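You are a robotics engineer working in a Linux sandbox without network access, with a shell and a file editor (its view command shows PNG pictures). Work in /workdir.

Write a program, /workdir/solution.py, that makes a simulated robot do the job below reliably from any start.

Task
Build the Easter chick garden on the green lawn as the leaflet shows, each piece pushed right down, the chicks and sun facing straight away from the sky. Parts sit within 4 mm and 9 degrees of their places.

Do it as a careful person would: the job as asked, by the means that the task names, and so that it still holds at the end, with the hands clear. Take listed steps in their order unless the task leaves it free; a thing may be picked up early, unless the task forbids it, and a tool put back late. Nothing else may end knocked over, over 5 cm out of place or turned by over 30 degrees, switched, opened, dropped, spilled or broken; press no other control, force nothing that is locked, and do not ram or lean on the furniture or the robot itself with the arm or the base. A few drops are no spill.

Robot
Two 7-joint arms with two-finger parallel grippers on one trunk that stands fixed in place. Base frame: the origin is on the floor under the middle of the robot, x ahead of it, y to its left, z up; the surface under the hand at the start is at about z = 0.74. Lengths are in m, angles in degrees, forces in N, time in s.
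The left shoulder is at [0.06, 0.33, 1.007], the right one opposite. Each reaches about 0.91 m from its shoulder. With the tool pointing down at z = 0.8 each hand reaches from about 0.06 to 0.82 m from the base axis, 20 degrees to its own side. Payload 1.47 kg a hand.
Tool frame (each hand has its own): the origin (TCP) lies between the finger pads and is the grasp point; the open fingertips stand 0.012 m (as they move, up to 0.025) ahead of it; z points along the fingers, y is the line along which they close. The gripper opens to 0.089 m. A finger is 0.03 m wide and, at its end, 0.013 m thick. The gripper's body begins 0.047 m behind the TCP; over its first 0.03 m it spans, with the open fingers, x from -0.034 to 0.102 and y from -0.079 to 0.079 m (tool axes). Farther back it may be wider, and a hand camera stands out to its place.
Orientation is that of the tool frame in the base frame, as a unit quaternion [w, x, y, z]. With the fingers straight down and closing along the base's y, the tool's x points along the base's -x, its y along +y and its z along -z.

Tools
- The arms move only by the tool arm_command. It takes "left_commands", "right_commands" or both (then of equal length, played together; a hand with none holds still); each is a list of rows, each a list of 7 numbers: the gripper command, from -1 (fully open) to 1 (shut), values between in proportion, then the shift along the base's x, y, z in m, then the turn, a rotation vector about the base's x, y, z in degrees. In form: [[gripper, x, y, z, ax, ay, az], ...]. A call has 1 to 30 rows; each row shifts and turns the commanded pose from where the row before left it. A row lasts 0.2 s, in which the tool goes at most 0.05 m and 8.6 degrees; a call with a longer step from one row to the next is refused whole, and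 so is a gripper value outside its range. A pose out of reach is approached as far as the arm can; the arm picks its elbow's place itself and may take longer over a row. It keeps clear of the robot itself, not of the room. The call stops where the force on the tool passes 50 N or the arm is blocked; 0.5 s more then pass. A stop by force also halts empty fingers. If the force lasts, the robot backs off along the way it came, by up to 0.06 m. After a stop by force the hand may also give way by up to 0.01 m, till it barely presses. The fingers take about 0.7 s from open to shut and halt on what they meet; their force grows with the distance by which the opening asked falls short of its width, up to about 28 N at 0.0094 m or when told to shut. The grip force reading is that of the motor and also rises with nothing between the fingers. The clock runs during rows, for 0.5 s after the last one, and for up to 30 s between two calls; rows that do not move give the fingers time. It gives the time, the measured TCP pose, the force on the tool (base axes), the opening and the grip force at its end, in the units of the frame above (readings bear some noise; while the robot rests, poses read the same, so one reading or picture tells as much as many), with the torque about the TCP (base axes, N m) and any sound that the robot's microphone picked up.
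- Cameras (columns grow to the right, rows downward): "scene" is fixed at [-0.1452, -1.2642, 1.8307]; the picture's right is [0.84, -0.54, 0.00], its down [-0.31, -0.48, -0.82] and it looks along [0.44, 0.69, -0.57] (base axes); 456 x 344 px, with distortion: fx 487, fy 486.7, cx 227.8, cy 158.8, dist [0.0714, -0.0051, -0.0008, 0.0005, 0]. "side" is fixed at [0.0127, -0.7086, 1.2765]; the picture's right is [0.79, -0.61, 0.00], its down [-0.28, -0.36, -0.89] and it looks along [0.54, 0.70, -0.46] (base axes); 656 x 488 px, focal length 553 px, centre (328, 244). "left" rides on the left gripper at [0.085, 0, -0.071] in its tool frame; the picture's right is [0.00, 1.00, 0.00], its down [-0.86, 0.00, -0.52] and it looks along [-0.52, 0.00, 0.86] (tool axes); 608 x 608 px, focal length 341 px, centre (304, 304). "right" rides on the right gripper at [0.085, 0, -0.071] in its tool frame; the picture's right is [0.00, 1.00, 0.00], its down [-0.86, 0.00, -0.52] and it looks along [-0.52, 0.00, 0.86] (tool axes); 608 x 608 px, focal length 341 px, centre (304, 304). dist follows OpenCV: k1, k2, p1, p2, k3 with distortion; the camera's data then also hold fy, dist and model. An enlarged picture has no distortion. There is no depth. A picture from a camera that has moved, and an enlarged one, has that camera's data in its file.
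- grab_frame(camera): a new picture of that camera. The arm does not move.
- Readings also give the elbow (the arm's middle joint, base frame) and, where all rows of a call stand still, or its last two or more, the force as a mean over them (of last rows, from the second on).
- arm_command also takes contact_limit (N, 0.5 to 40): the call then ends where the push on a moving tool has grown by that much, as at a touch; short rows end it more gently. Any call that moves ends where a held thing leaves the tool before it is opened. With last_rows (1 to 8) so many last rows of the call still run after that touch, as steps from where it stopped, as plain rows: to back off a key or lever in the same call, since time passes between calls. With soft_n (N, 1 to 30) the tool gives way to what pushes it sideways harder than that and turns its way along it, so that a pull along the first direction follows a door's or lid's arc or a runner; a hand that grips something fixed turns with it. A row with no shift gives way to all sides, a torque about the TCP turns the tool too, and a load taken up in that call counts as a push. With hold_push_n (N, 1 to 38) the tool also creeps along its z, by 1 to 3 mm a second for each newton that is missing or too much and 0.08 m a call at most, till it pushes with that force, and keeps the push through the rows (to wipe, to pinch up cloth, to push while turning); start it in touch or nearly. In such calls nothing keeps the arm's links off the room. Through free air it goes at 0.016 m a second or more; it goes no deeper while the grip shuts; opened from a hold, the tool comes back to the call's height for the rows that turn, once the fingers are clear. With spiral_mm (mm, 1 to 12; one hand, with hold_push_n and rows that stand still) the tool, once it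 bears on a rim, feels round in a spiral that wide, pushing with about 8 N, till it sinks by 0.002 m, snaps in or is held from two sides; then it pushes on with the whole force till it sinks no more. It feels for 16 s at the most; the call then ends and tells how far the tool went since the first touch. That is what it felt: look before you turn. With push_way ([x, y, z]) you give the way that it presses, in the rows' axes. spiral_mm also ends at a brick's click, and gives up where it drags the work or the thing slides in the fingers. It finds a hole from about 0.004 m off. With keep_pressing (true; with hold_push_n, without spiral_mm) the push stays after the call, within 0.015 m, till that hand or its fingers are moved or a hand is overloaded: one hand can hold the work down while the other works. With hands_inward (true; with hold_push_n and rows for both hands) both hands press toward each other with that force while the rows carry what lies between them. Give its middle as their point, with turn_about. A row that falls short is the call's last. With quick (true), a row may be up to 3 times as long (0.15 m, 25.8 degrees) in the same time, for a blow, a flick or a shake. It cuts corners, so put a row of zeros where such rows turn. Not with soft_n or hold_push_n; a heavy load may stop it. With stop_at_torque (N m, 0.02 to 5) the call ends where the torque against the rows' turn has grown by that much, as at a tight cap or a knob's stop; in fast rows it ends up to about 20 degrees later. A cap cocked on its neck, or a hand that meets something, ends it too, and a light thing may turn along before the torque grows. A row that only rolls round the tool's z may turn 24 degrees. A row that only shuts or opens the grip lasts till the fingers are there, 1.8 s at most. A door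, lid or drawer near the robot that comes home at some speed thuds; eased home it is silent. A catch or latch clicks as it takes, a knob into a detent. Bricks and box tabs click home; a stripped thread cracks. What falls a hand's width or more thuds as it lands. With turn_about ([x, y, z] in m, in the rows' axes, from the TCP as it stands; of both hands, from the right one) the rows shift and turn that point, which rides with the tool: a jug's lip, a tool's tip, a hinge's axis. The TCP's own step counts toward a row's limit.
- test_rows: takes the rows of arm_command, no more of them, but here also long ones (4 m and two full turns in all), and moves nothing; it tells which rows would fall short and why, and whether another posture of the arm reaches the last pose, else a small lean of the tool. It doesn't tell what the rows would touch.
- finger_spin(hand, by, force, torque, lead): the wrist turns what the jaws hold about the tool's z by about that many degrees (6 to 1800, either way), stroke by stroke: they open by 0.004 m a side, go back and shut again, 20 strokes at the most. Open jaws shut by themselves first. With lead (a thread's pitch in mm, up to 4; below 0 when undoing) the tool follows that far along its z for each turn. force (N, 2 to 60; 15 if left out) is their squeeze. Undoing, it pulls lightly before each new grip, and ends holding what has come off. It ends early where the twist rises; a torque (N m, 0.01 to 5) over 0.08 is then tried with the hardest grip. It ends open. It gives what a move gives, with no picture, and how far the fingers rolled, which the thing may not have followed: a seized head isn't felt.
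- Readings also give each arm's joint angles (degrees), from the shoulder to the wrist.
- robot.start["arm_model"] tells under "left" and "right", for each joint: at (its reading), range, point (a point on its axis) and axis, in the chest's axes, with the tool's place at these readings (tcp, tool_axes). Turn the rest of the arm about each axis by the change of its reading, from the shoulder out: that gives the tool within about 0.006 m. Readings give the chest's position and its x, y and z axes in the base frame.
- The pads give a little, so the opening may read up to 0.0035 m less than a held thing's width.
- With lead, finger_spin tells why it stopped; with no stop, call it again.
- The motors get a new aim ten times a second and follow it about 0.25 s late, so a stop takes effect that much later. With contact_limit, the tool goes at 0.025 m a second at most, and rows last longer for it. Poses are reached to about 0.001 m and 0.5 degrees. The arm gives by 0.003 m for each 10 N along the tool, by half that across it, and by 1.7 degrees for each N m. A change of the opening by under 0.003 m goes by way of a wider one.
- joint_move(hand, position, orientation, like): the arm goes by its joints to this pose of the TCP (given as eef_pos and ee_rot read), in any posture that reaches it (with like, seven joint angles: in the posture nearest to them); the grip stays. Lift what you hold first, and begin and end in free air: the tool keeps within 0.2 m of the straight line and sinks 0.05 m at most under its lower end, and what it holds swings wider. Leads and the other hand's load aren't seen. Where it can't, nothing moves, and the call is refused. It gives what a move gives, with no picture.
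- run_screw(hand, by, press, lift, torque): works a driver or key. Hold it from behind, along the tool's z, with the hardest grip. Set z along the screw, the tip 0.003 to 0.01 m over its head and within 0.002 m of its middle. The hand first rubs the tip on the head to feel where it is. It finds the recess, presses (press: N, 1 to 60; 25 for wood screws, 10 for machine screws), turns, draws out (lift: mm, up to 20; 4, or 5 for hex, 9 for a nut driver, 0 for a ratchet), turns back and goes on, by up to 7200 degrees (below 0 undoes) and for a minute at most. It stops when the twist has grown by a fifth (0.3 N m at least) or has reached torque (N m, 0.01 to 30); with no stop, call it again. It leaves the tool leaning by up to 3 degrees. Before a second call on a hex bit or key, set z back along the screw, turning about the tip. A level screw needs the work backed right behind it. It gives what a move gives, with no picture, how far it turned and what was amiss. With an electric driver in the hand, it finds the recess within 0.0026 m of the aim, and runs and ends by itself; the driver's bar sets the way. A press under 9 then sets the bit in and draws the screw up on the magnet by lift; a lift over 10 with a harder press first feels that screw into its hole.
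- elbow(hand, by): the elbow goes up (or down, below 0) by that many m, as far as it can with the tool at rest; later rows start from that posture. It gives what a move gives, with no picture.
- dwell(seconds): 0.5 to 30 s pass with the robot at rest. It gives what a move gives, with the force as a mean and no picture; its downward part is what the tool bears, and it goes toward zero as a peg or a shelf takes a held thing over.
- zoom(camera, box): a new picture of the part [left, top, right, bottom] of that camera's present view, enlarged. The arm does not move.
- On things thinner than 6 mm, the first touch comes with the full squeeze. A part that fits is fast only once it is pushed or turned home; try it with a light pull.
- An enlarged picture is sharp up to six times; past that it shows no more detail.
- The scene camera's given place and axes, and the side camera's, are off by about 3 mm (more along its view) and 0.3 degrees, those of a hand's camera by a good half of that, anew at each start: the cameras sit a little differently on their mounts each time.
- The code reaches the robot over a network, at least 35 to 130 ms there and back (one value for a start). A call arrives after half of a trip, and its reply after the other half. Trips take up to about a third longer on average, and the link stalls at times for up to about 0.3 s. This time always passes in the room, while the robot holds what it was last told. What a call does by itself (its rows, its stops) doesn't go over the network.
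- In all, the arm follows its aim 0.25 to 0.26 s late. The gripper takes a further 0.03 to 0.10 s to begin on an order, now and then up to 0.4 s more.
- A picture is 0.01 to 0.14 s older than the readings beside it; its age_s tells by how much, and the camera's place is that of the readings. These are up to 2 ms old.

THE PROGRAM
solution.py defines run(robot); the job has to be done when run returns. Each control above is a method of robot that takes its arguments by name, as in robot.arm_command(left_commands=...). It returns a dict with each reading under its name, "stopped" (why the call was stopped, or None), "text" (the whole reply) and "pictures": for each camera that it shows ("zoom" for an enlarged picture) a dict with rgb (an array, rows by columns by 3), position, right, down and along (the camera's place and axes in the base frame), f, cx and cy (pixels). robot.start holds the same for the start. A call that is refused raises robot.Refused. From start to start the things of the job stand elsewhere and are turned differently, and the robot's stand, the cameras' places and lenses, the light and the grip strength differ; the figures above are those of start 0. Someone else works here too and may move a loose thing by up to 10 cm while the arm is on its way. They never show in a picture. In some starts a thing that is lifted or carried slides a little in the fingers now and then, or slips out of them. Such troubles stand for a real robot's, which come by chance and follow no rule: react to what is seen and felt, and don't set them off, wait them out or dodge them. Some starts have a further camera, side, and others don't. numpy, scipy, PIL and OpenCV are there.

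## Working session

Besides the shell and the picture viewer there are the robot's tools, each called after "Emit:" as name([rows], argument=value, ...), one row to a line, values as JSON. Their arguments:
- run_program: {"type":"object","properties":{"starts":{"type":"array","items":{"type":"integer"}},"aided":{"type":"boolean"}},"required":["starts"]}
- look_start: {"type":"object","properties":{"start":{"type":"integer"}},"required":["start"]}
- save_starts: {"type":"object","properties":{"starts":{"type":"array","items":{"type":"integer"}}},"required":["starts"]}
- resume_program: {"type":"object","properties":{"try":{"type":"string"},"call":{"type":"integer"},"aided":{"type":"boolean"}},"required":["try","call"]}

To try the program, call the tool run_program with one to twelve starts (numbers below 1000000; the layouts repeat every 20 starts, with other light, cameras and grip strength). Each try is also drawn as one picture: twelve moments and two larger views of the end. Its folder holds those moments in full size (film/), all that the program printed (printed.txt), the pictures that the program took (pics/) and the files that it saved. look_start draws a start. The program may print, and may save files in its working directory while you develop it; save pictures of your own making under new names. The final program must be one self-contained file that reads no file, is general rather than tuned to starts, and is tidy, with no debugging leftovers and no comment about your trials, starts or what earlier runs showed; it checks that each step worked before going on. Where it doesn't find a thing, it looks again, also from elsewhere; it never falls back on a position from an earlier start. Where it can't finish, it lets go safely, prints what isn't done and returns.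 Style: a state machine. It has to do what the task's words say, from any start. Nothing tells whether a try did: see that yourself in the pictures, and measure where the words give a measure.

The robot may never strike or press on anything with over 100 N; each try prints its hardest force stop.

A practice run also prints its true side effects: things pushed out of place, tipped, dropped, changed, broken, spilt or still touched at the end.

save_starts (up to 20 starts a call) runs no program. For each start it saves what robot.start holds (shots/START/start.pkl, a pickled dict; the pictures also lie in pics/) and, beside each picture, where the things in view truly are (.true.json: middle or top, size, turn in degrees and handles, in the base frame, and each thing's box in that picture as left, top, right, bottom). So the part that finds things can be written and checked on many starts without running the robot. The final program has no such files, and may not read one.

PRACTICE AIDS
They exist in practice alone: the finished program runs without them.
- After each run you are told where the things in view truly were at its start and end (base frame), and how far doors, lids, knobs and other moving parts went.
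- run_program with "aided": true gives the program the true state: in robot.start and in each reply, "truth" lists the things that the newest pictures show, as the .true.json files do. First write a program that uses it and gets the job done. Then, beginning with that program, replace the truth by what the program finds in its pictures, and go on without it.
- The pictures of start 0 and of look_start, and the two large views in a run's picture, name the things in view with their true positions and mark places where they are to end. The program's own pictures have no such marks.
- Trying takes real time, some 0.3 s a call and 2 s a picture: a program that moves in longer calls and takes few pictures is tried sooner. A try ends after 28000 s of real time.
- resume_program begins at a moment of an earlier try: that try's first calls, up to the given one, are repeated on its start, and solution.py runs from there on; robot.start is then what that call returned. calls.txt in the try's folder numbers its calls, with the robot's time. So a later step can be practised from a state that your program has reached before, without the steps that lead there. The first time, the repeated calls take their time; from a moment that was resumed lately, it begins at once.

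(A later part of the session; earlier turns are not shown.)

```bash
cd /workdir; cat src/p3.py
```

```text
# ---------------------------------------------------------------- seeing

# Hue, how far it may be off, and the least saturation.
HUES = {'red': (2, 12, .55), 'orange': (24, 12, .5), 'raffia': (24, 9, .4), 'wood': (34, 16, .17),
        'gold': (38, 13, .66), 'yellow': (52, 12, .45), 'green': (115, 30, .28), 'stem': (127, 12, .28),
        'blue': (214, 22, .28), 'purple': (274, 22, .28), 'pink': (338, 20, .22)}


def ramp(values, zero, one):
    return np.clip((values - zero) / (one - zero), 0, 1)


def colour_cast(rgb):
    """The tint of what should be grey in a picture of much of the room."""
    rgb = cv2.GaussianBlur(rgb.astype(np.float32), (0, 0), .6)
    grey = rgb[(rgb.min(2) > .7 * rgb.max(2)) & (rgb.max(2) > 75)]
    return np.median(grey / grey.mean(1, keepdims=True), axis=0) if len(grey) > 1000 else 1


class View:
    """A picture from a hand camera, with the pose that it was taken from."""

    def __init__(self, picture, mount=np.eye(4), cast=1, screens=()):
        self.rgb, self.cast = picture['rgb'], cast
        self.nominal = shift(*np.array(picture['position']) * 1000)
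        self.nominal[:3, :3] = np.array([picture['right'], picture['down'], picture['along']]).T
        self.pose = self.nominal @ mount
        self.focal = picture['f']
        self.centre = np.array([picture['cx'], picture['cy']]) - .5
        self.size = self.rgb.shape[0]
        self.screens = list(screens)
        self.maps, self.blank = {}, np.zeros((self.size, self.size), np.uint8)

    @property
    def eye(self):
        return self.pose[:3, 3]

    def hsv(self):
        rgb = cv2.GaussianBlur((self.rgb / self.cast / 255).astype(np.float32), (0, 0), .6)
        return cv2.split(cv2.cvtColor(rgb, cv2.COLOR_RGB2HSV))

    def likeness(self, colour):
        """For each pixel, from 0 to 1, how much it looks like that colour."""
        if colour not in self.maps:
            hue, saturation, value = self.hsv()
            if colour in HUES:
                middle, width, least = HUES[colour]
                like = (ramp(abs(wrap(hue - middle)), width + 4, width - 4) * ramp(value, .08, .14)
                        * ramp(saturation, least - .1, least + .1))
            elif colour == 'grey':
                like = ramp(saturation, .35, .25)
            else:
                contrast = value / (cv2.GaussianBlur(value, (0, 0), self.focal / 80) + .01)
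                like = (ramp(contrast, 1, .8) if colour == 'dark'
                        else ramp(contrast, 1, 1.15) * ramp(saturation, .4, .25))
            self.maps[colour] = like.astype(np.float32)
        return self.maps[colour]

    def blank_out(self, things):
        """Leaves what these (solid, pose) cover out of all later votes."""
        for solid, pose in things:
            for corners in solid.parts:
                pixels = self.project(apply(pose, corners)).clip(-1e4, 1e4).astype(np.int32)
                cv2.fillConvexPoly(self.blank, cv2.convexHull(pixels), 1)
        self.blank = cv2.dilate(self.blank, np.ones((5, 5)))

    def merit(self, colour, blur):
        """For each pixel, how far it speaks for or against a thing of that colour being there."""
        if (colour, blur) not in self.maps:
            merit = np.where(self.blank, 0, self.likeness(colour) - .25).astype(np.float32)
            merit = cv2.GaussianBlur(merit, (0, 0), blur * self.focal) if blur else merit
            self.maps[colour, blur] = merit.astype(np.float16)
        return self.maps[colour, blur]

    def project(self, points):
        local = (points - self.eye) @ self.pose[:3, :3]
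        return self.centre + self.focal * local[..., :2] / np.maximum(local[..., 2:], 1)

    def cells(self, x, y, z):
        """The rows and columns at which points, given in the camera's frame, are shown."""
        scale = self.focal / np.maximum(z, 1)
        return tuple(np.clip(value * scale + float(centre + .5), 0, self.size - 1).astype(np.int32)
                     for value, centre in zip((y, x), self.centre[::-1]))

    def rays(self, pixels):
        return unit(np.c_[(pixels - self.centre) / self.focal, np.ones(len(pixels))] @ self.pose[:3, :3].T)

    def on_plane(self, pixels, plane):
        """Where the pixels' rays meet the plane z = 0 of a pose, as x and y of that pose."""
        eye, rays = apply(inv(plane), self.eye), self.rays(pixels) @ plane[:3, :3]
        return (eye - rays * eye[2] / rays[:, 2:])[:, :2]

    def inside(self, pixels):
        return ((pixels > 2) & (pixels < self.size - 3)).all(-1)

    def shows(self, points):
        """Whether the points are in the picture, beside the open fingers and not too far off."""
        pixels = self.project(points)
        across, down = ((pixels - self.centre) / self.focal).T
        return (self.inside(pixels) & (down < np.where(abs(across) < .3, .7, .1))
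                & (norm(points - self.eye, axis=-1) < 1.3 * self.focal))

    def read(self, colour, pixels):
        return ndimage.map_coordinates(self.likeness(colour), (pixels[..., 1], pixels[..., 0]), order=1)


def vote(solid, views, poses, floor=-np.inf):
    """For each pose of the solid: how far its surface above floor shows the right colours."""
    total, middles = np.zeros(len(poses)), poses[:, :3] @ np.r_[solid.middle, 1]
    for view in views:
        seen = view.shows(middles)
        local = (inv(view.pose)[:3] @ poses[seen]).astype(np.float32)
        toward_eye = np.einsum('nij,ni->nj', poses[seen, :3, :3], view.eye - middles[seen])
        toward_eye = (toward_eye * 300 ** 2 / norm(toward_eye, axis=1, keepdims=True) ** 3).astype(np.float32)
        for colour in solid.skin.keys() - {PLAIN}:
            points, normals = solid.skin[colour]
            above = np.nonzero(points[:, 2] > floor)[0][:60]
            points = np.c_[points[above], np.ones(len(above))].astype(np.float32)
            cells = view.cells(*(local[:, k] @ points.T for k in range(3)))
            facing = np.maximum(toward_eye @ normals[above].T.astype(np.float32), 0)
            total[seen] += (facing * view.merit(colour, 0)[cells]).sum(1)
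    return total


def best_vote(solid, views, attitudes, offsets, floor=-np.inf):
    """For each offset of the solid: the best vote over the attitudes, and which one got it."""
    votes = np.array([vote(solid, views, moved(attitude, offsets), floor) for attitude in attitudes])
    return votes.max(0), votes.argmax(0)


def outline(solid, pose, view, screens):
    """Points of the solid at which the view should show one of its colours ending.

    Gives the points (solid's frame), the outward directions in the picture and the colours.
    screens are the (solid, pose) of other things, which may hide it.
    """
    pixels_per_mm = view.focal / norm(pose[:3, 3] - view.eye)
    points, outward, colours = [], [], []
    for colour, corners in zip(solid.colours, solid.parts):
        pixels = view.project(apply(pose, corners))
        hull = cv2.convexHull(pixels.astype(np.float32), returnPoints=False)[:, 0]
        hull = np.r_[hull, hull[0]]
        edges = np.diff(pixels[hull], axis=0)
        along = np.r_[0, np.cumsum(norm(edges, axis=1))]
        marks = np.arange(.5, count := int(np.clip(along[-1] / pixels_per_mm / 1.5, 6, 120))) * along[-1] / count
        points.append(np.stack([np.interp(marks, along, axis) for axis in corners[hull].T], 1))
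        outward.append(unit(edges[np.searchsorted(along, marks) - 1]) @ [[0, -1], [1, 0]])
        colours += [colour] * count
    points, outward, colours = np.vstack(points), np.vstack(outward), np.array(colours)
    pixels = view.project(apply(pose, points))
    keep = view.inside(pixels) & (colours != PLAIN)
    screens = [(screen, place) for screen, place in screens
               if ((extent := view.project(apply(place, screen.corners))).min(0) < pixels.max(0) + 9).all()
               and (extent.max(0) > pixels.min(0) - 9).all()]
    for side in (-1, 1):
        rays = view.rays(pixels + side * .7 * pixels_per_mm * outward)
        reach = solid.cast(pose, view.eye, rays)
        met = np.where(np.isfinite(reach.min(1)), solid.colours[reach.argmin(1)], 'nothing')
        keep &= (met == colours) if side < 0 else (met != colours) & (met != PLAIN)
        for screen, place in screens:
            keep &= screen.cast(place, view.eye, rays).min(1) > norm(apply(pose, points) - view.eye, axis=1)
    return points[keep], outward[keep], colours[keep]


SIDES = dome(300, -.998)


@lru_cache(maxsize=None)
def rims(solid):
    """The solid's outline as seen from each of the SIDES: points, outward directions, colour numbers."""
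    view = View(dict(rgb=np.zeros((1200, 1200, 3)), position=(0, 0, -.3), right=(1, 0, 0), down=(0, 1, 0),
                     along=(0, 0, 1), f=900, cx=600, cy=600))
    table = []
    for side in SIDES:
        pose = swing(shift(*-solid.middle), solid.middle, side, (0, 0, -1))
        points, outward, colours = outline(solid, pose, view, [])
        if len(points) < 12:
            points, outward, colours = np.zeros((1, 3)), np.zeros((1, 2)), solid.colours
        some = np.linspace(0, len(points) - 1, 48).astype(int)
        table.append((points[some].astype(np.float32), (outward[some] @ pose[:2, :3]).astype(np.float32),
                      np.searchsorted(list(solid.skin), colours[some])))
    return [np.array(column) for column in zip(*table)]


def rim_vote(solid, views, poses, blur):
    """For each pose of the solid: how far its colours end along its outline, in pictures blurred by that many mm."""
    total, middles = np.zeros(len(poses)), poses[:, :3] @ np.r_[solid.middle, 1]
    for view in views:
        seen = view.shows(middles)
        sides = cKDTree(SIDES).query(unit(np.einsum('nij,ni->nj', poses[seen, :3, :3], view.eye - middles[seen])))[1]
        points, outward, colours = (column[sides] for column in rims(solid))
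        local = (inv(view.pose)[:3] @ poses[seen]).astype(np.float32)
        merits = np.array([view.merit(colour, blur / 300) for colour in solid.skin])
        for sign in (-1, 1):
            spots = local[..., :3] @ (points + sign * blur * outward).transpose(0, 2, 1) + local[..., 3:]
            total[seen] -= sign * merits[(colours, *view.cells(*spots.transpose(1, 0, 2)))].mean(1, dtype=float)
    return total


def climb(solid, views, poses, blurs):
    """Moves each pose by ever smaller random steps to a better vote; gives the poses, the best first."""
    dice, middle = np.random.default_rng(0), np.r_[solid.middle, 1]
    for blur in np.repeat(blurs, 3).tolist():
        trials = np.repeat(poses, 50, axis=0)
        steps = dice.normal(size=(len(trials), 6)) * dice.random((len(trials), 1)) * blur
        steps[::50] = 0
        middles = trials[:, :3] @ middle + steps[:, :3]
        trials[:, :3, :3] = Rotation.from_rotvec(steps[:, 3:] * 3 / solid.radius).as_matrix() @ trials[:, :3, :3]
        trials[:, :3, 3] += middles - trials[:, :3] @ middle
        votes = rim_vote(solid, views, trials, blur).reshape(-1, 50)
        poses = trials[np.arange(0, len(trials), 50) + votes.argmax(1)]
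    return poses[np.argsort(-votes.max(1))]


def find_edges(view, pixels, outward, colours, reach):
    """Along each outward line: the pixel where the colour ends, and how clearly it does."""
    steps = np.arange(-reach - 2, reach + 2, .5)
    lines = pixels[:, None] + steps[:, None] * outward[:, None]
    like = np.zeros(lines.shape[:2])
    for colour in set(colours):
        like[colours == colour] = view.read(colour, lines[colours == colour])
    drop = np.maximum(like[:, :-8] + like[:, 2:-6] - like[:, 6:-2] - like[:, 8:], 0) / 2
    steps = steps[4:-4]
    rating = drop * np.exp(-(steps / reach) ** 2 / 2)
    peak = steps[rating.argmax(1)]
    share = drop ** 2 * (abs(steps - peak[:, None]) <= 2) + 1e-9
    return pixels + outward * (share @ steps / share.sum(1))[:, None], drop[np.arange(len(drop)), rating.argmax(1)]


def fit(solid, guess, views, screens, freedom):
    """Lays the solid's outline on the pictures.

    freedom tells how far each shift and turn of the guess may be off. Gives the pose and the share
    of the outline that the pictures bear out.
    """
    change, freedom = np.zeros(6), np.array(freedom, float)
    for reach in (5, 3, 2, 1.2, 1.2):
        pose, matches = guess @ twist(change), []
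        for view in views:
            points, outward, colours = outline(solid, pose, view, screens + view.screens)
            if len(points):
                scale = view.focal / norm(pose[:3, 3] - view.eye)
                edges, clear = find_edges(view, view.project(apply(pose, points)), outward, colours,
                                          max(reach * scale, 2.5))
                matches.append((view, points, outward / scale, edges, clear))
        if sum(len(match[1]) for match in matches) < 12:
            return guess, 0
        clear = np.concatenate([match[4] for match in matches])

        def misses(x):
            return np.concatenate([((view.project(apply(guess @ twist(x), points)) - edges) * outward).sum(1)
                                   for view, points, outward, edges, _ in matches])

        slopes = np.array([misses(change + 1e-3 * e) - misses(change) for e in np.eye(6)]).T / 1e-3
        for _ in range(6):
            miss = misses(change)
            weight = ramp(clear, .15, .6) / (1 + (miss / (.3 * reach)) ** 2)
            change = change - np.linalg.solve((slopes.T * weight) @ slopes + np.diag(freedom ** -2.),
                                              slopes.T @ (weight * miss) + change / freedom ** 2)
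    return guess @ twist(change), np.sum((clear > .25) & (abs(misses(change)) < 1)) / (len(clear) + 20)


def holes_in(view):
    """The middles of the small round dark spots that green surrounds."""
    brightness = view.rgb[..., 1].astype(float)
    green = view.likeness('green') > .5
    if green.sum() < 1000:
        return np.zeros((0, 2))
    green &= brightness > .55 * np.median(brightness[green])
    spots = []
    for x, y, w, h, area in cv2.connectedComponentsWithStats((~green).astype(np.uint8))[2][1:]:
        if (area >= max(10, .55 * w * h) and max(w, h) <= min(2 * min(w, h), .05 * view.focal)
                and view.inside(np.array([(x - 1, y - 1), (x + w + 1, y + h + 1)])).all()):
            patch = brightness[y - 3:y + h + 3, x - 3:x + w + 3]
            darkness = ramp(patch / np.median(np.r_[patch[0], patch[-1]]), .85, .4)
            if darkness.sum() > 8:
                spots.append(np.array(ndimage.center_of_mass(darkness))[::-1] + (x - 3, y - 3))
    return np.array(spots).reshape(-1, 2)


def match_lawn(view):
    """The lawn's rough pose from the pattern of its holes, or None."""
    level = TABLE_HEIGHT + LAWN_HEIGHT
    spots = view.on_plane(holes_in(view), shift(z=level)) @ (1, 1j)
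    pattern = HOLES[:, :2] @ (1, 1j)
    best, lawn = 7.5, None
    for (a, b), (p, q) in itertools.product(itertools.combinations(spots, 2), itertools.permutations(pattern, 2)):
        factor = (b - a) / (q - p)
        if abs(abs(factor) - 1) < .15:
            rating = ramp(abs((a + factor * (pattern - p))[:, None] - spots).min(1), 5, 2).sum()
            if rating > best:
                middle = np.array([(a - factor * p).real, (a - factor * p).imag, level])
                best = rating
                lawn = shift(*view.eye + (middle - view.eye) / abs(factor)) @ turn('z', np.angle(factor, deg=True))
    return lawn


def calibrate(views, lawn):
    """From one hand's views of the holes: the lawn's pose, the camera's true mount and the misfit."""
    sightings = []
    for view in views:
        pixels = holes_in(view)
        gaps = norm(view.on_plane(pixels, lawn)[:, None] - HOLES[:, :2], axis=2)
        near = gaps.min(1) < 12
        sightings.append((view, pixels[near], HOLES[gaps.argmin(1)[near], :2]))

    def misses(x):
        for view in views:
            view.pose = view.nominal @ twist(x[6:])
        return np.concatenate([(view.on_plane(pixels, lawn @ twist(x)) - holes).ravel()
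                               for view, pixels, holes in sightings] + [.02 * x[6:]])

    x = least_squares(misses, np.zeros(12), loss='soft_l1', f_scale=.1).x
    enough = sum(len(pixels) >= 4 for _, pixels, _ in sightings) >= 3
    return lawn @ twist(x), twist(x[6:]), np.median(abs(misses(x))) if enough else np.inf
```

```bash
cd /workdir; cat src/p4.py; cat src/dbg.py src/force.py
```

```text
# ---------------------------------------------------------------- finding pieces

TABLE = np.arange(260, 830, 4.), np.arange(-560, 560, 4.)   # where the arms can get at things
GROUND = Solid([(PLAIN, grid((-400, 400), (-400, 400), (-40, 0)))])
LAWN = Solid([(PLAIN, grid((-.5, .5), (-.5, .5), (-1, 0)) * (*LAWN_SIZE, LAWN_HEIGHT))])
TURF = Solid([('green', grid((-.5, .5), (-.5, .5), (-1, 0)) * (*LAWN_SIZE, 20))])   # the lawn's upper layer
SEEN, SURE = .2, .3                                         # shares of an outline that pictures bear out


@dataclass(eq=False)
class Piece:
    kind: Kind
    pose: np.ndarray
    support: float = 0          # below SEEN, it has to be looked for
    home: np.ndarray = None     # where it stood on its tray

    @property
    def points(self):
        return apply(self.pose, self.kind.solid.cloud)

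    @property
    def middle(self):
        return apply(self.pose, self.kind.solid.middle)

    @property
    def standing(self):
        return lean_of(self.pose) < 15

    def overlaps(self, other):
        return cKDTree(self.points).query(other.points)[0].min() < 3


def match(kind, guess, views, others, freedom):
    """The piece as the views show it near the guess, where the others may hide parts of it."""
    screens = [(other.kind.solid, other.pose) for other in others if other.support >= SEEN]
    if lean_of(guess) < 15:
        screens.append((GROUND, guess))
    freedom = *freedom[:5], freedom[5] if kind.period else .1
    return Piece(kind, *fit(kind.solid, guess, views, screens, freedom))


def yaws(kind, half=180):
    """Turns about z, fine enough for a vote."""
    if not kind.period:
        return [np.eye(4)]
    step = np.clip(200 / kind.solid.high[0], 2, 10)
    return [turn('z', angle) for angle in span(min(half, kind.period / 2), step)]


def locate(kind, guess, views, others):
    """The piece that stands about where it was guessed."""
    views = [view for view in views if view.shows(apply(guess, kind.core))]
    attitudes = [guess @ yaw for yaw in yaws(kind, 10 if kind.flat else 180)]
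    offsets = grid(span(max(6, .4 * kind.solid.high[0]), 1.5), span(6, 1.5), [0]) @ guess[:3, :3].T
    votes, which = best_vote(kind.solid, views, attitudes, offsets, floor=0)
    guess = shift(*offsets[votes.argmax()]) @ attitudes[which[votes.argmax()]]
    return match(kind, guess, views, others, (5, 5, 2, 1, 1, 10))


def show_colour(colour, points, views, blot):
    """Whether at least two of the views, and most that see them, show the colour near the points."""
    shown, seen = np.zeros(len(points)), np.zeros(len(points))
    for view in views:
        inside = view.shows(points)
        near = cv2.dilate(view.likeness(colour), np.ones((int(view.focal * blot) + 1,) * 2))
        shown[inside] += near[tuple(view.project(points[inside]).astype(int).T[::-1])] > .5
        seen += inside
    return (shown >= 2) & (shown >= .6 * seen)


def search(kind, views, level, others, count):
    """Up to count pieces of a kind that stand at that level, besides the others."""
    cells = grid(*TABLE, [level])
    likely = show_colour(kind.colour, cells + kind.grips[0].point, views, .017)
    attitudes = yaws(kind)
    votes, which = np.zeros(len(cells)), np.zeros(len(cells), int)
    votes[likely], which[likely] = best_vote(kind.solid, views, attitudes, cells[likely], floor=0)
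    peaks = votes - .7 * ndimage.gaussian_filter(votes.clip(0).reshape(len(TABLE[0]), -1), 4).ravel()
    cells, which, peaks = cells[votes > 2], which[votes > 2], peaks[votes > 2]
    found = []
    for _ in range(count):
        left, candidates = peaks.copy(), []
        for other in others + found:
            left[cKDTree(other.points[:, :2]).query(cells[:, :2])[0] < 8] = 0
        while len(candidates) < 5 and left.max(initial=0) > 0:
            best = left.argmax()
            left[norm(cells - cells[best], axis=1) < 15] = 0
            candidates.append(locate(kind, shift(*cells[best]) @ attitudes[which[best]], views, others + found))
        candidates = [piece for piece in candidates
                      if piece.support > SURE and not any(piece.overlaps(other) for other in others + found)]
        if not candidates:
            break
        found.append(max(candidates, key=lambda piece: piece.support))
        found[-1].home = found[-1].pose
    for view in views:
        view.maps.clear()
    return found


def seek(piece, reach, views, others, relief):
    """The best match for a piece within reach of where it was last known, in whatever attitude."""
    kind = piece.kind
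    cells = grid(piece.middle[0] + span(reach, 5), piece.middle[1] + span(reach, 5), np.arange(2, 110, 6))
    cells[:, 2] += relief.under(cells)
    for view in views:
        view.blank_out([(other.kind.solid, other.pose) for other in others if other.support >= SEEN] + view.screens)
        view.screens.append((LAWN, relief.lawn))
    found = [match(kind, pose, views, others, (5, 5, 5, 10, 10, 10))
             for pose in (piece.pose, *likely_poses(kind, cells, views))]
    log('      seek', kind.name, [(*p.middle.round().astype(int).tolist(), round(lean_of(p.pose)), round(float(p.support), 2)) for p in found])
    return max(found, key=lambda piece: piece.support)


def likely_poses(kind, cells, views):
    """The few poses that suit the views best, of all that have the piece's core near one of the cells."""
    solid, promise = kind.solid, np.zeros(len(cells))
    for view in views:
        inside = view.shows(cells)
        promise[inside] += view.merit(kind.colour, .015)[tuple(view.project(cells[inside]).astype(int).T[::-1])]
    chance = promise.clip(1e-6) ** 3
    poses = moved(np.eye(4), np.random.default_rng(0).choice(cells, 40000, p=chance / chance.sum()))
    poses[:, :3, :3] = Rotation.random(len(poses), random_state=0).as_matrix()
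    poses = poses @ shift(*-kind.core)
    votes = np.concatenate([rim_vote(solid, views, some, 5) for some in np.split(poses, 8)])
    poses = distinct(kind, poses[np.argsort(-votes)], 100, 15)
    poses = distinct(kind, climb(solid, views, poses, (5, 3)), 25, 8)
    upended = poses[:10] @ shift(*kind.core) @ turn('x', 180) @ shift(*-kind.core)
    poses = distinct(kind, climb(solid, views, np.r_[poses, upended], (3, 1.5, 1.5)), 35, 6)
    return np.r_[poses[:3], poses[poses[:, :3, 2] @ poses[0, :3, 2] < 0][:2]]


def distinct(kind, poses, count, apart):
    """The first poses that differ from each other."""
    high = kind.solid.high * (1, 0, 1) if kind.period else kind.solid.high * (0, 0, 1)
    marks = poses[:, :3] @ np.c_[[high, kind.solid.low * (0, 1 if kind.period else 0, 1)], [1, 1]].T
    left, chosen = np.ones(len(poses), bool), []
    while len(chosen) < count and left.any():
        chosen.append(left.argmax())
        left &= norm(marks - marks[chosen[-1]], axis=1).max(1) > apart
    return poses[chosen]


def relocate(lawn, views, pieces):
    """The pose of a lawn that may have slid on the table with its pieces, and the support for it."""
    offsets = grid(span(100, 5), span(100, 5), [0])
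    poses = np.vstack([moved(lawn @ turn('z', angle), offsets) for angle in span(12, 2)])
    guess = poses[rim_vote(TURF, views, poses, 4).argmax()]
    screens = [(piece.kind.solid, guess @ inv(lawn) @ piece.pose) for piece in pieces if piece.support >= SEEN]
    return fit(TURF, guess, views, screens, (5, 5, .05, .02, .02, 2))


class Relief:
    """The heights of the table, the trays and the lawn."""

    def __init__(self, lawn, views, pieces):
        table, shape = lawn[2, 3] - LAWN_HEIGHT, (len(TABLE[0]), -1)
        self.lawn, self.cells = lawn, grid(*TABLE, [table + TRAY_HEIGHT])
        covered = self.near(np.vstack([piece.points for piece in pieces]), 9).reshape(shape)
        grey = show_colour('grey', self.cells, views, 0).reshape(shape)
        patches = ndimage.label(ndimage.binary_fill_holes(ndimage.median_filter(covered | grey, 5)))[0]
        trays = np.isin(patches, patches[covered]) & (patches > 0)
        on_lawn = (abs(apply(inv(lawn), self.cells)[:, :2]) < LAWN_SIZE / 2).all(1).reshape(shape)
        self.heights = table + np.where(on_lawn, LAWN_HEIGHT, TRAY_HEIGHT * trays)

    def near(self, points, reach):
        return cKDTree(points[:, :2]).query(self.cells[:, :2], distance_upper_bound=reach)[0] < reach

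    def under(self, points):
        return self.heights[tuple(np.clip((points[..., k] - TABLE[k][0]) / 4 + .5, 0, len(TABLE[k]) - 1).astype(int)
                                  for k in (0, 1))]

    def follow(self, change):
        self.heights = self.under(apply(inv(change), self.cells)).reshape(self.heights.shape)
        self.lawn = change @ self.lawn

    def open_spot(self, obstacles, toward):
        """A place on a tray or the lawn with much room around it, not far from toward."""
        level = ndimage.minimum_filter(self.heights, 3) == ndimage.maximum_filter(self.heights, 3)
        free = level & (self.heights > self.heights.min()) & ~self.near(obstacles, 5).reshape(level.shape)
        room = 4 * ndimage.distance_transform_edt(free).ravel()
        best = np.argmax(room - norm(self.cells[:, :2] - toward[:2], axis=1) / 10)
        return np.r_[self.cells[best, :2], self.heights.ravel()[best]]





import pickle, copy
DEBUG = False
np.set_printoptions(precision=1, suppress=True, linewidth=400)
_R = []; _T = []; _TRUTH = [[]]
_run = run
class _Proxy:
    def __init__(s, r): s._r = r; s.start = r.start; s.Refused = r.Refused
    def __getattr__(s, name):
        def call(**kw):
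            out = getattr(s._r, name)(**kw)
            _T.append((name, kw, {k: v for k, v in out.items() if k != 'pictures'}))
            if out.get('truth'): _TRUTH.append(out['truth'])
            return out
        return call
def run(robot):
    _R.append(None); _init = Link.__init__
    def init(self, r): _init(self, r); _R[0] = self
    Link.__init__ = init
    try: _run(_Proxy(robot))
    finally:
        _f.close(); pickle.dump(_T, open('trace.pkl', 'wb'))
        print('end', _R[0].readings['clock'], 'setbacks', _N)
_f = open('log.txt', 'w'); _N = []
def log(*a):
    if a[0] == 'SETBACK': _N.append(str(a[2])[:50])
    print(f'{_R[0].readings["clock"]:6.0f} #{len(_T)}', *[round(x, 2) if isinstance(x, float) else x for x in a], file=_f, flush=True)
def truth(piece):
    try:
        mid = apply(piece.pose, (piece.kind.solid.low + piece.kind.solid.high) / 2)
        things = [t for T in _TRUTH[-3:][::-1] for t in (T['things'] if isinstance(T, dict) else T) if piece.kind.name.split()[-1] in t['name']]
        t = min(things, key=lambda t: round(norm(np.array(t['centre']) * 1000 - mid) / 15))
        return f"true {np.array(t['centre']) * 1000 - mid} yaw {wrap(t['yaw'] - yaw_of(piece.pose)):.0f} tilt {t['tilt']}"
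    except Exception as e:
        return ''
def dump(g, views):
    pickle.dump(dict(views=[dict(rgb=v.rgb, pose=v.pose, f=v.focal, c=v.centre, cast=v.cast, screens=[p for _, p in v.screens]) for v in views],
                     pieces=[(p.kind.name, p.pose) for p in g.others(g.place) if p.support >= SEEN], lawn=[a.lawn for a in g.arms], kind=g.place and g.place.kind.name,
                     truth=_TRUTH[-len(views):]), open(f'dump_{_R[0].readings["clock"]:06.1f}.pkl', 'wb'))
def save(kind, pose, views):
    ims = []
    for v in views:
        im = v.rgb[..., ::-1].copy()
        P, o, c = outline(kind.solid, pose, v, v.screens)
        for u in v.project(apply(pose, P)): cv2.circle(im, tuple(int(x) for x in np.clip(u * 16, -1e5, 1e5)), 20, (255, 0, 255), -1, cv2.LINE_AA, 4)
        ims.append(im[::-1, ::-1])
    cv2.imwrite(f'fit_{_R[0].readings["clock"]:06.1f}_{kind.name.replace(" ", "")}.jpg', np.hstack(ims))

_carry = Gardener.carry; _rng = []; _dropped = set()
def carry(self):
    if not _rng: _rng.append(np.random.default_rng(int(self.robot.start['pictures']['left']['rgb'].astype(np.int64).sum())))
    rng = _rng[0]; i = self.places.index(self.place)
    if i not in _dropped:
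        _dropped.add(i)
        if rng.random() < DROP.get(self.place.kind.name.split()[-1], 0):
            arm = self.arm; f = rng.uniform(-.3, 1)
            if f > 0:
                end = self.planner().placing(arm, arm.hold, arm.heading)[1] @ inv(arm.hold.pose); P = arm.pose
                h = arm.heading; arm.travel(arm.raised(shift(*(P[:3, 3] + f * (end - P)[:3, 3])) @ turn('z', f * (arm.unwound(end, h) - h)) @ shift(*-P[:3, 3]) @ P))
            log('FORCED DROP', self.place.kind.name, f, arm.pose[:3, 3])
            hold, arm.hold = arm.hold, None
            arm.set_opening(hold.grip.width + 8); arm.send([STILL] * 3); arm.set_opening(0); arm.send([STILL]); arm.hold = hold
            raise Setback('forced')
    return _carry(self)
Gardener.carry = carry
if DROP.get('only'):
    _survey = Gardener.survey
    def survey(self):
        out = _survey(self)
        for i, place in enumerate(self.places):
            if i not in DROP['only']: place.searches = MAX_SEARCHES
        return out
    Gardener.survey = survey
    Gardener.review = lambda self: None
```

```bash
cd /workdir; cat src/p5.py
```

```text
# ---------------------------------------------------------------- the arms

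DOWN = turn('y', 180)
SHOULDER = np.array([60, 330, 1007])
EASY_REACH, REACH = 635, 642             # from the shoulder to the wrist, with the elbow still bent
STATION = 520                            # how far ahead the hands meet and show each other things
STANDOFF = 45                            # how far the empty hand comes and goes along its fingers
OPEN_TO_LEAVE = 12                       # added to the piece's width
STILL = np.zeros(6)


class Hold(namedtuple('Hold', 'kind grip pose')):
    """A held piece, with its pose in the tool frame."""

    @property
    def by_edges(self):
        return self.kind.flat and self.grip.width > THIN


class Setback(Exception):
    """A step did not go as it should."""


def tool_pose(place, heading, pitch=0):
    """Fingers down, then swung by pitch toward the heading; the camera is on the far side from it."""
    return shift(*place) @ turn('z', heading) @ turn('y', -pitch) @ DOWN


class Link:
    """The robot, and its latest readings."""

    def __init__(self, robot):
        self.robot, self.readings = robot, robot.start


class Arm:
    def __init__(self, link, name):
        self.link, self.name = link, name
        self.side = 1 if name == 'left' else -1
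        self.shoulder = SHOULDER * (1, self.side, 1)
        self.command = -1.
        self.posture = list(self.reading('joint angles'))
        self.camera = View(link.readings['pictures'][name])
        self.cast = colour_cast(self.camera.rgb)
        self.lens = inv(self.pose) @ self.camera.nominal
        self.mount = np.eye(4)                                # how the camera really sits
        self.lawn = shift(z=TABLE_HEIGHT + LAWN_HEIGHT + 5)   # the lawn's pose as this arm measures it
        self.hold = None

    # ---- readings and reach

    def reading(self, key):
        return self.link.readings[f'{self.name}_{key}']

    @property
    def pose(self):
        w, x, y, z = self.reading('ee_rot')
        pose = shift(*np.array(self.reading('eef_pos')) * 1000)
        pose[:3, :3] = Rotation.from_quat((x, y, z, w)).as_matrix()
        return pose

    @property
    def gap(self):
        return self.reading('finger_gap') * 1000

    @property
    def shape(self):
        return hand_solid(round(self.gap)), self.pose

    @property
    def ceiling(self):
        """The height above which nothing is in the way."""
        return self.lawn[2, 3] + SUN.solid.high[2] + 16

    @property
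    def rest(self):
        return tool_pose((400, 380 * self.side, self.ceiling + 110), 60 * self.side)

    @property
    def heading(self):
        """The tool's heading, counted in the turn that the wrist is in."""
        rough = self.bearing(self.pose) + self.side * (self.reading('joint angles')[6] + 185)
        return rough + wrap(yaw_of(self.pose @ DOWN) - rough)

    def bearing(self, pose):
        x, y, _ = pose[:3, 3] - self.shoulder
        return np.degrees(np.arctan2(y, x))

    def winding(self, pose):
        """How far the wrist is wound at a pose, from 0 to 360 between its stops."""
        return self.side * (yaw_of(pose @ DOWN) - self.bearing(pose)) % 360

    def unwound(self, pose, near):
        """The pose's heading, counted in a turn that the wrist can reach."""
        windings = self.winding(pose) + np.array([-360, 0, 360])
        headings = self.bearing(pose) + self.side * windings[(windings >= -25) & (windings <= 365)]
        return min(headings, key=lambda heading: abs(heading - near))

    def stretch(self, pose):
        to_shoulder = apply(inv(pose), self.shoulder) + (0, 0, 247)
        return np.hypot(to_shoulder[2], norm(to_shoulder[:2]) - 76)

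    def strain(self, pose):
        """0 for an easy pose, rising toward the end of the reach and the wrist's stops."""
        stretch, lean = self.stretch(pose), lean_of(pose @ DOWN)
        near_stop = ramp(abs(wrap(self.winding(pose) + 5)), 25 + lean, 5) * (3 + lean / 5)
        return np.inf if stretch > EASY_REACH else 10 * ramp(stretch, EASY_REACH - 45, EASY_REACH) + near_stop

    def within_reach(self, pose):
        """The pose, drawn in on the level if it is too far out."""
        while (excess := self.stretch(pose) - REACH) > .5:
            pose = shift(*excess * unit(self.shoulder[:2] - apply(pose, (0, 0, -247))[:2])) @ pose
        return pose

    def raised(self, pose, hold=None):
        """The pose, lifted if need be till the hand and what it holds are above the ceiling."""
        hold = hold or self.hold
        corners = np.vstack([hand_corners(30)] + ([apply(hold.pose, hold.kind.solid.corners)] if hold else []))
        return self.within_reach(shift(z=max(0, self.ceiling - apply(pose, corners)[:, 2].min())) @ pose)

    # ---- moving

    def send(self, rows, **limits):
        """Plays the rows; tells whether they ended at a touch."""
        rows = [[self.command, *map(float, np.r_[row[:3] / 1000, row[3:]])] for row in np.array(rows, float)]
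        for start in range(0, len(rows), 30):
            self.link.readings = self.link.robot.arm_command(
                **{self.name + '_commands': rows[start:start + 30]}, **limits)
            stopped = self.link.readings['stopped']
            if self.hold and not self.grips(self.hold):
                raise Setback('the piece has left the fingers')
            if stopped and 'changed' in stopped and limits:
                return True
            if stopped:
                raise Setback(f'the {self.name} arm stopped: {stopped}')
        return False

    def rows(self, poses, step, pause):
        """Rows that lead through the poses, turning the way that the wrist allows."""
        start, heading, rows = self.pose, self.heading, []
        for end in poses:
            new_heading = self.unwound(end, heading)
            lean, new_lean = (rotvec(p @ DOWN @ turn('z', -h)) for h, p in ((heading, start), (new_heading, end)))
            way, angle = end[:3, 3] - start[:3, 3], abs(new_heading - heading) + norm(new_lean - lean)
            count = int(np.ceil(max(norm(way) / step, angle / min(8, step / 2), 1e-3)))
            path = [start] + [
                self.within_reach(shift(*start[:3, 3] + share * way) @ spin(lean + share * (new_lean - lean))
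                                  @ turn('z', heading + share * (new_heading - heading)) @ DOWN)
                for share in np.linspace(0, 1, count + 1)[1:]]
            for a, b in zip(path, path[1:]):
                row = np.r_[b[:3, 3] - a[:3, 3], rotvec(b @ inv(a))]
                parts = int(norm(row[:3]) / 49) + 1
                rows += [row / parts] * parts
            rows += [STILL] * (pause if count > 1 else 0)
            start, heading = path[-1], new_heading
        return rows

    def is_at(self, pose):
        return is_near(self.pose, pose, 8, 4)

    def move(self, *poses, step=45, still=1, exact=True):
        """Through free air, by way of the poses."""
        for way in (poses, poses[-1:]):
            self.send(self.rows(way, step, 1) + [STILL] * still)
            if self.is_at(poses[-1]):
                return
            log('short', self.name, poses[-1][:3, 3], (inv(poses[-1]) @ self.pose)[:3, 3], rotvec(inv(poses[-1]) @ self.pose), self.reading('joint angles'))
        if exact:
            raise Setback(f'the {self.name} arm fell short')

    def travel(self, goal, **how):
        """Up, across above everything, and down to the goal."""
        if abs(self.reading('joint angles')[0]) > (160 if self.hold else 120):
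            self.untwist()
        self.move(self.raised(self.pose), self.raised(goal), goal, **how)

    def untwist(self):
        """Goes by the joints to the resting place, back in the posture that the arm started in."""
        self.move(shift(z=70) @ self.raised(self.pose), exact=False)
        pose = shift(z=60) @ self.raised(self.rest)
        log('untwist', self.name, self.reading('joint angles'))
        with suppress(self.link.robot.Refused):
            self.link.readings = self.link.robot.joint_move(
                hand=self.name, position=(pose[:3, 3] / 1000).tolist(), like=self.posture,
                orientation=np.roll(Rotation.from_matrix(pose[:3, :3]).as_quat(), 1).tolist())
        log('untwisted', self.reading('joint angles'), self.link.readings['stopped'])

    def feel(self, *poses, step, limit):
        """Slowly by way of the poses; tells whether it stopped at a touch."""
        return self.send(self.rows(poses, step, 0), contact_limit=limit)

    def settle(self, pose, point, tolerance):
        """Works a point (tool frame) closer to where the pose has it, within a tolerance for each axis."""
        for _ in range(4):
            miss = apply(pose, point) - apply(self.pose, point)
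            askew = rotvec(pose @ inv(self.pose))
            if (abs(miss @ pose[:3, :3]) < tolerance).all() and norm(askew) < .8:
                break
            if norm(askew) >= .8:
                self.send([np.r_[pose[:3, 3] - self.pose[:3, 3], askew], STILL])
            else:
                self.send([np.r_[.8 * miss, 0, 0, 0], STILL])

    def park(self):
        self.set_opening(89)
        if not self.is_at(self.rest):
            self.travel(self.rest)

    def take_post(self):
        """Goes where the camera looks level across the table, at the other hand's work."""
        self.set_opening(89)
        pose = self.viewpoint(np.array([STATION, 0, self.ceiling + 15]), 270 * self.side, 0, 420)
        if not self.is_at(pose):
            self.travel(pose)

    # ---- gripping

    def set_opening(self, width):
        self.command = float(np.clip(1 - width / 44.5, -1, 1))

    def work_fingers(self, width, rows=1):
        """Opens or shuts with the arm at rest. That a piece leaves a hand meanwhile is no setback."""
        self.set_opening(width)
        try:
            self.send([STILL] * rows)
        except Setback as setback:
            if 'left the tool' not in str(setback):
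                raise

    def grips(self, hold):
        return self.gap > min(.5 * hold.grip.width, 4)

    def skim(self, width):
        """Finds the ground, and shuts to about a width with the fingertips, which advance, just on it."""
        slope = -self.pose[2, 2]
        advance = slope * (fingertip(width) - fingertip(self.gap))
        touched = self.feel(shift(z=-advance - 7) @ self.pose, step=.8, limit=3)
        self.send([np.r_[0, 0, advance - .5, 0, 0, 0], STILL])
        self.work_fingers(width - 10)
        log('  ground', touched, advance, self.gap, self.reading('ft_force'))
        if self.gap < width - 7:
            self.send([np.r_[0, 0, slope * (fingertip(0) - fingertip(width)), 0, 0, 0], STILL])

    def take(self, hold):
        """Shuts the fingers on a piece whose pose in the tool frame the hold gives."""
        self.work_fingers(0)
        self.work_fingers(0)
        log('gap', self.gap, 'force', self.reading('ft_force'))
        if hold.by_edges and self.gap < THIN:   # it has stood up between the pads
            hold = hold._replace(grip=hold.kind.grips[0]._replace(point=hold.grip.point))
        if not self.grips(hold) or self.gap > hold.grip.width + 8:
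            raise Setback('the fingers did not close on the piece as they should')
        pose, (point, axis, width) = hold.pose, hold.grip
        if width < THIN:
            pose = swing(pose, point, axis, (0, np.sign(pose[1, :3] @ axis), 0))
        self.hold = hold._replace(pose=shift(y=-apply(pose, point)[1]) @ pose)

    def let_go(self):
        """Opens by degrees, so that the piece comes to rest between the pads, and backs away."""
        width, self.hold = self.gap, None
        for extra in (2, OPEN_TO_LEAVE):
            self.work_fingers(width + extra, 3)
        self.move(self.pose @ shift(z=-STANDOFF), step=10, still=0, exact=False)

    # ---- looking

    def viewpoint(self, target, heading, elevation, distance):
        """The pose from which the camera looks past the fingers at the target."""
        pose = tool_pose((0, 0, 0), heading, 70 - elevation)
        ahead = self.lens[:3, 3] + distance * turn('y', -20)[:3, 2]
        return shift(*target - apply(pose, ahead)) @ pose

    def look(self, target=None, radius=None):
        """A picture; with a radius, an enlarged one of that much around the target."""
        if radius is None:
            picture = self.link.robot.grab_frame(camera=self.name)['pictures'][self.name]
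        else:
            camera = self.camera
            camera.pose = self.pose @ self.lens @ self.mount
            half = int(np.clip(radius * camera.focal / norm(target - camera.eye), 51, camera.size // 2))
            x, y = np.clip(camera.project(target), half, camera.size - half).astype(int).tolist()
            picture = self.link.robot.zoom(
                camera=self.name, box=[x - half, y - half, x + half, y + half])['pictures']['zoom']
        return View(picture, self.mount, self.cast, [self.shape])

    def look_from(self, target, angles, distance, radius=None):
        """Pictures of the target from each (heading toward the arm's own side, elevation) within reach."""
        views = []
        self.set_opening(89)
        for heading, elevation in angles:
            pose = self.raised(self.viewpoint(target, heading * self.side, elevation, distance))
            if self.strain(pose) == np.inf:
                pose = self.raised(self.viewpoint(target, heading * self.side, 85, distance))
            if self.strain(pose) < np.inf:
                self.travel(pose, still=3, exact=False)
                views.append(self.look(target, radius))
        return views

    def look_round(self, target, radius):
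        return self.look_from(target, ((15, 55), (100, 55), (190, 70), (280, 55)), 270, radius)

    def look_at_lawn(self, middle):
        return self.look_from(middle, ((10, 40), (180, 70), (270, 55)), 310)

    def look_over(self, middle):
        """Pictures of the lawn, whose middle is given, and of the tray on the arm's side."""
        views = self.look_at_lawn(middle)
        views += self.look_from(middle + (35, 335 * self.side, 10), ((180, 70), (90, 55), (20, 65)), 330)
        self.park()
        return views
```

```bash
cd /workdir; cat src/p6.py
```

```text
# ---------------------------------------------------------------- planning

PITCHES = 0, 15, -15, 25, -25, 35, -35, 45, -45, 55, -55
GRASP_DEPTH = 14                         # how far ahead of the tool's origin a grip's point comes to lie
OFF_CENTRE = (0, 0), (8, 0), (-8, 0), (0, 5)   # how far to the side and short of that it may lie
LIFT, HOVER = 28, 44                     # a piece rises straight by the first, and may swerve by the second
SHALLOW = 6                              # a peg or tab that is in by this much keeps its piece standing

Grasp = namedtuple('Grasp', 'cost hold opening grounded')   # grounded: the fingertips go down to the surface


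def slant_cost(pose):
    """How unwelcome the lean of the tool at a pose is."""
    lean = lean_of(pose @ DOWN)
    return lean / 16 + (max(0, lean - 35) / 8) ** 2 if lean < 62 else np.inf


def way_out(pose):
    """Offsets along which the empty hand leaves a pose: back along its fingers, then up."""
    back = -STANDOFF * pose[:3, 2]
    return [share * back for share in (0, .5, 1)] + [back + (0, 0, rise) for rise in (30, 70)]


def clearances(poses, gap, points):
    """For each pose of the gripper, how near it comes to the points."""
    local = (inv(poses)[:, :3] @ np.c_[points, np.ones(len(points))].T).astype(np.float32)
    nearest = np.full(len(poses), 1e4)
    for low, high in hand_boxes(gap)[..., None].astype(np.float32):
        outside = np.maximum(low - local, local - high).clip(0)
        nearest = np.minimum(nearest, (outside ** 2).sum(1).min(1, initial=1e4))
    return np.sqrt(nearest)


def thinned(points, middle):
    """The points near the middle, and some of those that only the wrist could meet."""
    return points[norm(points - middle, axis=1) < np.where(np.arange(len(points)) % 5, 85, 350)]


def clearance(pose, gap, points, offsets=((0, 0, 0),)):
    """How near the gripper comes to the points at the pose, shifted by any of the offsets."""
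    return clearances(moved(pose, offsets), gap, thinned(points, pose[:3, 3])).min()


def grasps(piece, grips, relief=None):
    """The ways to close on a piece that leave the pads enough of it above the ground."""
    in_seat = relief and piece.standing
    for grip, sign in itertools.product(grips, (1, -1)):
        point, axis = apply(piece.pose, grip.point), piece.pose[:3, :3] @ grip.axis
        if abs(axis[2]) > (.85 if piece.kind.flat else .5):
            continue
        by_edges = piece.kind.flat and grip.width > THIN
        closing = sign * (unit(axis * (1, 1, 0)) if by_edges else axis)
        ahead = unit(closing * closing[2] - (0, 0, 1))
        frame = shift(*point)
        frame[:3, :3] = np.c_[np.cross(closing, ahead), closing, ahead]
        for pitch, (aside, short) in itertools.product(PITCHES, OFF_CENTRE[:1 if in_seat else None]):
            pose = frame @ turn('y', pitch) @ shift(aside, 0, -GRASP_DEPTH - short)
            pads = apply(pose, hand_corners(grip.width)[:16])
            rise = max(0, (relief.under(pads) - pads[:, 2]).max()) if relief else 0
            pose = shift(z=rise) @ pose
            x, _, z = apply(inv(pose), point + np.outer((-.5, .5), axis) * grip.width).T
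            bite = min(fingertip(grip.width) - z.max(), 16 - abs(x).max(), 11)
            scoops = by_edges and abs(axis[2]) > .35 and fingertip(grip.width) - z.min() > 4 and abs(x).max() < 16
            if bite > .5 or scoops:
                yield Grasp((11 - max(bite, -7)) ** 2 / 5 + abs(aside) / 8 + by_edges * abs(grip.point[0]) / 3,
                            Hold(piece.kind, grip, inv(pose) @ piece.pose),
                            grip.width + (10 if relief and not in_seat else 16), rise > 0)


def fits_hand(piece, grasp):
    """Whether the hand gets to the grasp, and shuts, without meeting other parts of the piece."""
    pose = piece.pose @ inv(grasp.hold.pose)
    return (clearance(pose, grasp.hold.grip.width + 4, piece.points) > .2
            and clearance(pose, grasp.opening, piece.points, way_out(pose)) > 2)


class Planner:
    """Rates the ways to take a place's piece and to get it there. Lower costs are better."""

    def __init__(self, arms, place, others, relief):
        self.arms, self.place, self.relief, self.costs = arms, place, relief, {}
        others = [piece for piece in others if piece.support >= SEEN]
        self.obstacles = np.vstack([piece.points for piece in others] + [np.zeros((1, 3))])
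        self.fallen = cKDTree(np.vstack([piece.points[:, :2] for piece in others if not piece.standing] + [(0, 0)]))

    def cost(self, arm, pose, gap, hold):
        """How awkward it is for an arm to come to a pose and leave it again."""
        key = arm.name, gap, (pose.round(2) + 0).tobytes()
        if key not in self.costs:
            self.costs[key] = self.rate(arm, pose, gap, hold)
        return self.costs[key]

    def rate(self, arm, pose, gap, hold):
        strain = slant_cost(pose) + arm.strain(pose)
        if strain == np.inf or (strain := strain + arm.strain(arm.raised(pose, hold))) == np.inf:
            return np.inf
        hand = hand_solid(gap, 13).cloud
        points = apply(pose, hand)
        under = (points[:, 2] - self.relief.under(points) - .08 * (fingertip(gap) - 30 - hand[:, 2]).clip(0)).min()
        if under < -2:
            return np.inf
        room = clearance(pose, gap, self.obstacles, way_out(pose))
        if room < .5 or (room := min(room, self.ascent(pose, hold)[0])) < .5:
            return np.inf
        toward_leaflet = (apply(inv(arm.lawn), points) @ (0, 1, -.3)).max() - 245
        return (strain + max(0, 14 - room) ** 2 / 4 + 30 * ramp(room, 4, 0) + np.clip(6 - under, 0, 5) ** 2
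                + (max(0, toward_leaflet) / 10) ** 2)

    def ascent(self, pose, hold):
        """The loaded hand's roomiest way up from a pose, as (its room, the offset at which it hovers)."""
        best = -1, None
        for swerve in [(0, 0)] + ([] if hold.kind.flat else [12 * turn('z', a)[:2, 0] for a in range(0, 360, 45)]):
            offsets = [(0, 0, LIFT / 2), (0, 0, LIFT)] + [(*swerve, HOVER + rise) for rise in (0, 16, 36)]
            best = max(best, (clearance(pose, hold.grip.width, self.obstacles, offsets) - any(swerve), offsets[2]),
                       key=first)
            if best[0] > 9:
                break
        return best

    def seating(self, arm, hold, seat, angles, heading, rise):
        """The easiest of a seat's turns for a held piece that stops short by rise, as (cost, the piece's pose)."""
        options = [(np.inf, None)]
        if self.fallen.query(apply(seat, hold.kind.solid.cloud)[:, :2], distance_upper_bound=2)[0].min() < 2:
            return options[0]
        for angle in angles:
            target = seat @ turn('z', angle)
            pose = shift(z=rise) @ target @ inv(hold.pose)
            cost = self.cost(arm, pose, hold.grip.width + OPEN_TO_LEAVE, hold)
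            options.append((cost + (cost < np.inf and abs(arm.unwound(pose, heading) - heading) / 60), target))
        return min(options, key=first)

    def placing(self, arm, hold, heading):
        if self.place.in_the_way:
            return np.inf, None
        return self.seating(arm, hold, arm.lawn @ self.place.pose, range(0, 360, hold.kind.period or 15), heading, 1)

    def parking(self, arm, hold, heading):
        """Back in its tray, turned as it may be, a piece can be taken afresh."""
        home, kind = self.place.piece.home, hold.kind
        if home is None:
            return np.inf, None
        cost, target = self.seating(arm, hold, upright(home, (0, 0, 0)), range(0, 360, 180 if kind.flat else 20),
                                    heading, kind.depth - SHALLOW)
        return cost + 45, target

    @cached_property
    def takes(self):
        """The grasps with which a hand may receive the piece, and the hand's poses in the piece's frame."""
        kind = self.place.kind
        piece = Piece(kind, np.eye(4))
        grips = [grip for grip in kind.spare_grips if grip.width < THIN] if kind.flat else kind.grips[::2]
        takes = [grasp for grasp in grasps(piece, grips) if fits_hand(piece, grasp)]
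        takes.sort(key=lambda grasp: grasp.cost + slant_cost(inv(grasp.hold.pose)))
        return takes, inv([grasp.hold.pose for grasp in takes])

    def passing(self, giver, hold):
        """A hand-over, as (cost, (the giver's pose, the taker's grasp))."""
        taker, (takes, poses) = self.arms[giver is self.arms[0]], self.takes
        hand = np.vstack([hand_solid(hold.grip.width + extra, 13).cloud for extra in (0, OPEN_TO_LEAVE)])
        hand = thinned(apply(inv(hold.pose), hand), takes[0].hold.grip.point)
        rooms = np.full(len(takes), 20.)
        for gap, back, every in ((takes[0].hold.grip.width, 0, 7), (takes[0].hold.grip.width, 0, 1),
                                 (takes[0].opening, 0, 1), (takes[0].opening, STANDOFF / 2, 1)):
            left = rooms > 2.5
            rooms[left] = np.minimum(rooms[left], clearances(poses[left] @ shift(z=-back), gap, hand[::every]))
        ranked, options = [], [(np.inf, None)]
        for cost, grasp in sorted(((grasp.cost + (20 - room) ** 2 / 12, grasp)
                                   for grasp, room in zip(takes, rooms) if room > 2.5), key=first):
            onward = self.placing(taker, grasp.hold, 180 * taker.side)[0]
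            if onward == np.inf:
                onward = self.parking(taker, grasp.hold, 180 * taker.side)[0]
            if onward < np.inf:
                ranked.append((cost + onward, grasp))
            if len(ranked) == 12:
                break
        for cost, grasp in sorted(ranked, key=first)[:3]:
            options += [(35 + cost + effort, (give, grasp)) for effort, give in self.meetings(giver, hold, taker, grasp.hold)]
        return min(options, key=first)

    def meetings(self, giver, hold, taker, taken):
        """Poses of the giver, best above its tray, at which the hands lean toward each other; as (cost, pose)."""
        between = hold.pose @ inv(taken.pose)
        roll = np.degrees(np.arctan2(between[0, 2], between[1, 2]))
        for more, off, aside in itertools.product((0, 15, -15), (0, 20, -20, 40, -40), (255, 220, 0)):
            give = (turn('x', -giver.side * (lean_of(between) / 2 + more)) @ DOWN
                    @ turn('z', roll + off + 180 * (giver.side < 0)))
            give = (shift(STATION - 30, giver.lawn[1, 3] + giver.side * aside, giver.ceiling) @ give
                    @ shift(*-apply(hold.pose, hold.kind.solid.middle)))
            give = shift(z=15) @ taker.raised(giver.raised(give, hold) @ between, taken) @ inv(between)
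            again = sum(is_near(give, tried, 40, 25) for tried in self.place.tried_grasps)
            strain = giver.strain(give) + taker.strain(give @ between) + taker.strain(give @ between @ shift(z=-100))
            yield lean_of(between) / 30 + (more ** 2 + off ** 2) / 200 + (255 - aside) / 8 + 40 * again + strain, give

    def laying(self, arm, hold):
        """The tool's pose that sets a held piece down in the open, well upright, its top toward the robot."""
        spot, options = self.relief.open_spot(self.obstacles, np.array([STATION, 150 * arm.side])), []
        for heading, pitch in itertools.product(range(0, 360, 30), PITCHES):
            pose = tool_pose((0, 0, 0), heading, pitch)
            points, up = apply(pose @ hold.pose, hold.kind.solid.corners), (pose @ hold.pose)[:3, 2]
            lowest = min(points[:, 2].min(), apply(pose, hand_corners(hold.grip.width)[:16])[:, 2].min())
            pose = shift(*spot - np.r_[points.mean(0)[:2], lowest]) @ pose
            cost = self.cost(arm, shift(z=3) @ pose, hold.grip.width + OPEN_TO_LEAVE, hold)
            askew = abs((pose @ hold.pose)[2, :3] @ hold.kind.grips[0].axis) if hold.kind.period else 0
            tilt = 0 if hold.kind.flat else max(50, lean_of(pose @ hold.pose)) + 30 * askew
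            options.append((min(cost, 1000 + abs(pitch)) + 20 * up[0] + tilt, pose))
        return min(options, key=first)[1]

    def picking(self):
        """The arm and the grasp that suit the piece's whole way best, or None for both."""
        cost, best = np.inf, (None, None)
        for arm in self.arms:
            if arm.side * (self.place.piece.middle[1] - arm.lawn[1, 3]) > -LAWN_SIZE[0] / 2 - 30:
                cost, grasp = self.grasping(arm, cost - 3)
                best = (arm, grasp) if grasp else best
        log('   cost', cost)
        return best

    def grasping(self, arm, limit):
        """An arm's best grasp below a cost, counting what has to follow; as (cost, grasp)."""
        piece, options, best, patience = self.place.piece, [], (limit, None), 15
        for grasp in grasps(piece, piece.kind.grips if piece.standing else piece.kind.spare_grips, self.relief):
            pose = piece.pose @ inv(grasp.hold.pose)
            cost = grasp.cost + 40 * sum(is_near(pose, tried, 12, 12) for tried in self.place.tried_grasps)
            at_best = min(slant_cost(inv(grasp.hold.pose)), 35)
            options.append((cost + slant_cost(pose) + at_best, cost, at_best, grasp, pose))
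        for least, cost, at_best, grasp, pose in sorted(options, key=first):
            if least >= best[0] or not patience:
                break
            if not fits_hand(piece, grasp):
                continue
            heading = arm.unwound(pose, 90 * arm.side)
            cost += self.cost(arm, pose, grasp.opening, grasp.hold) + abs(heading - 90 * arm.side) / 200
            if cost + at_best >= best[0]:
                continue
            onward = self.placing(arm, grasp.hold, heading)[0]
            if self.place.in_the_way:
                onward = self.parking(arm, grasp.hold, heading)[0]
            elif not piece.standing and onward > 45 and cost + 35 < best[0]:
                onward = min(onward, self.parking(arm, grasp.hold, heading)[0], self.passing(arm, grasp.hold)[0],
                             200 + max(45, lean_of(DOWN @ grasp.hold.pose)) / 2)
                patience -= best[0] < 200
            if cost + onward < best[0]:
                best = cost + onward, grasp
        return best
```

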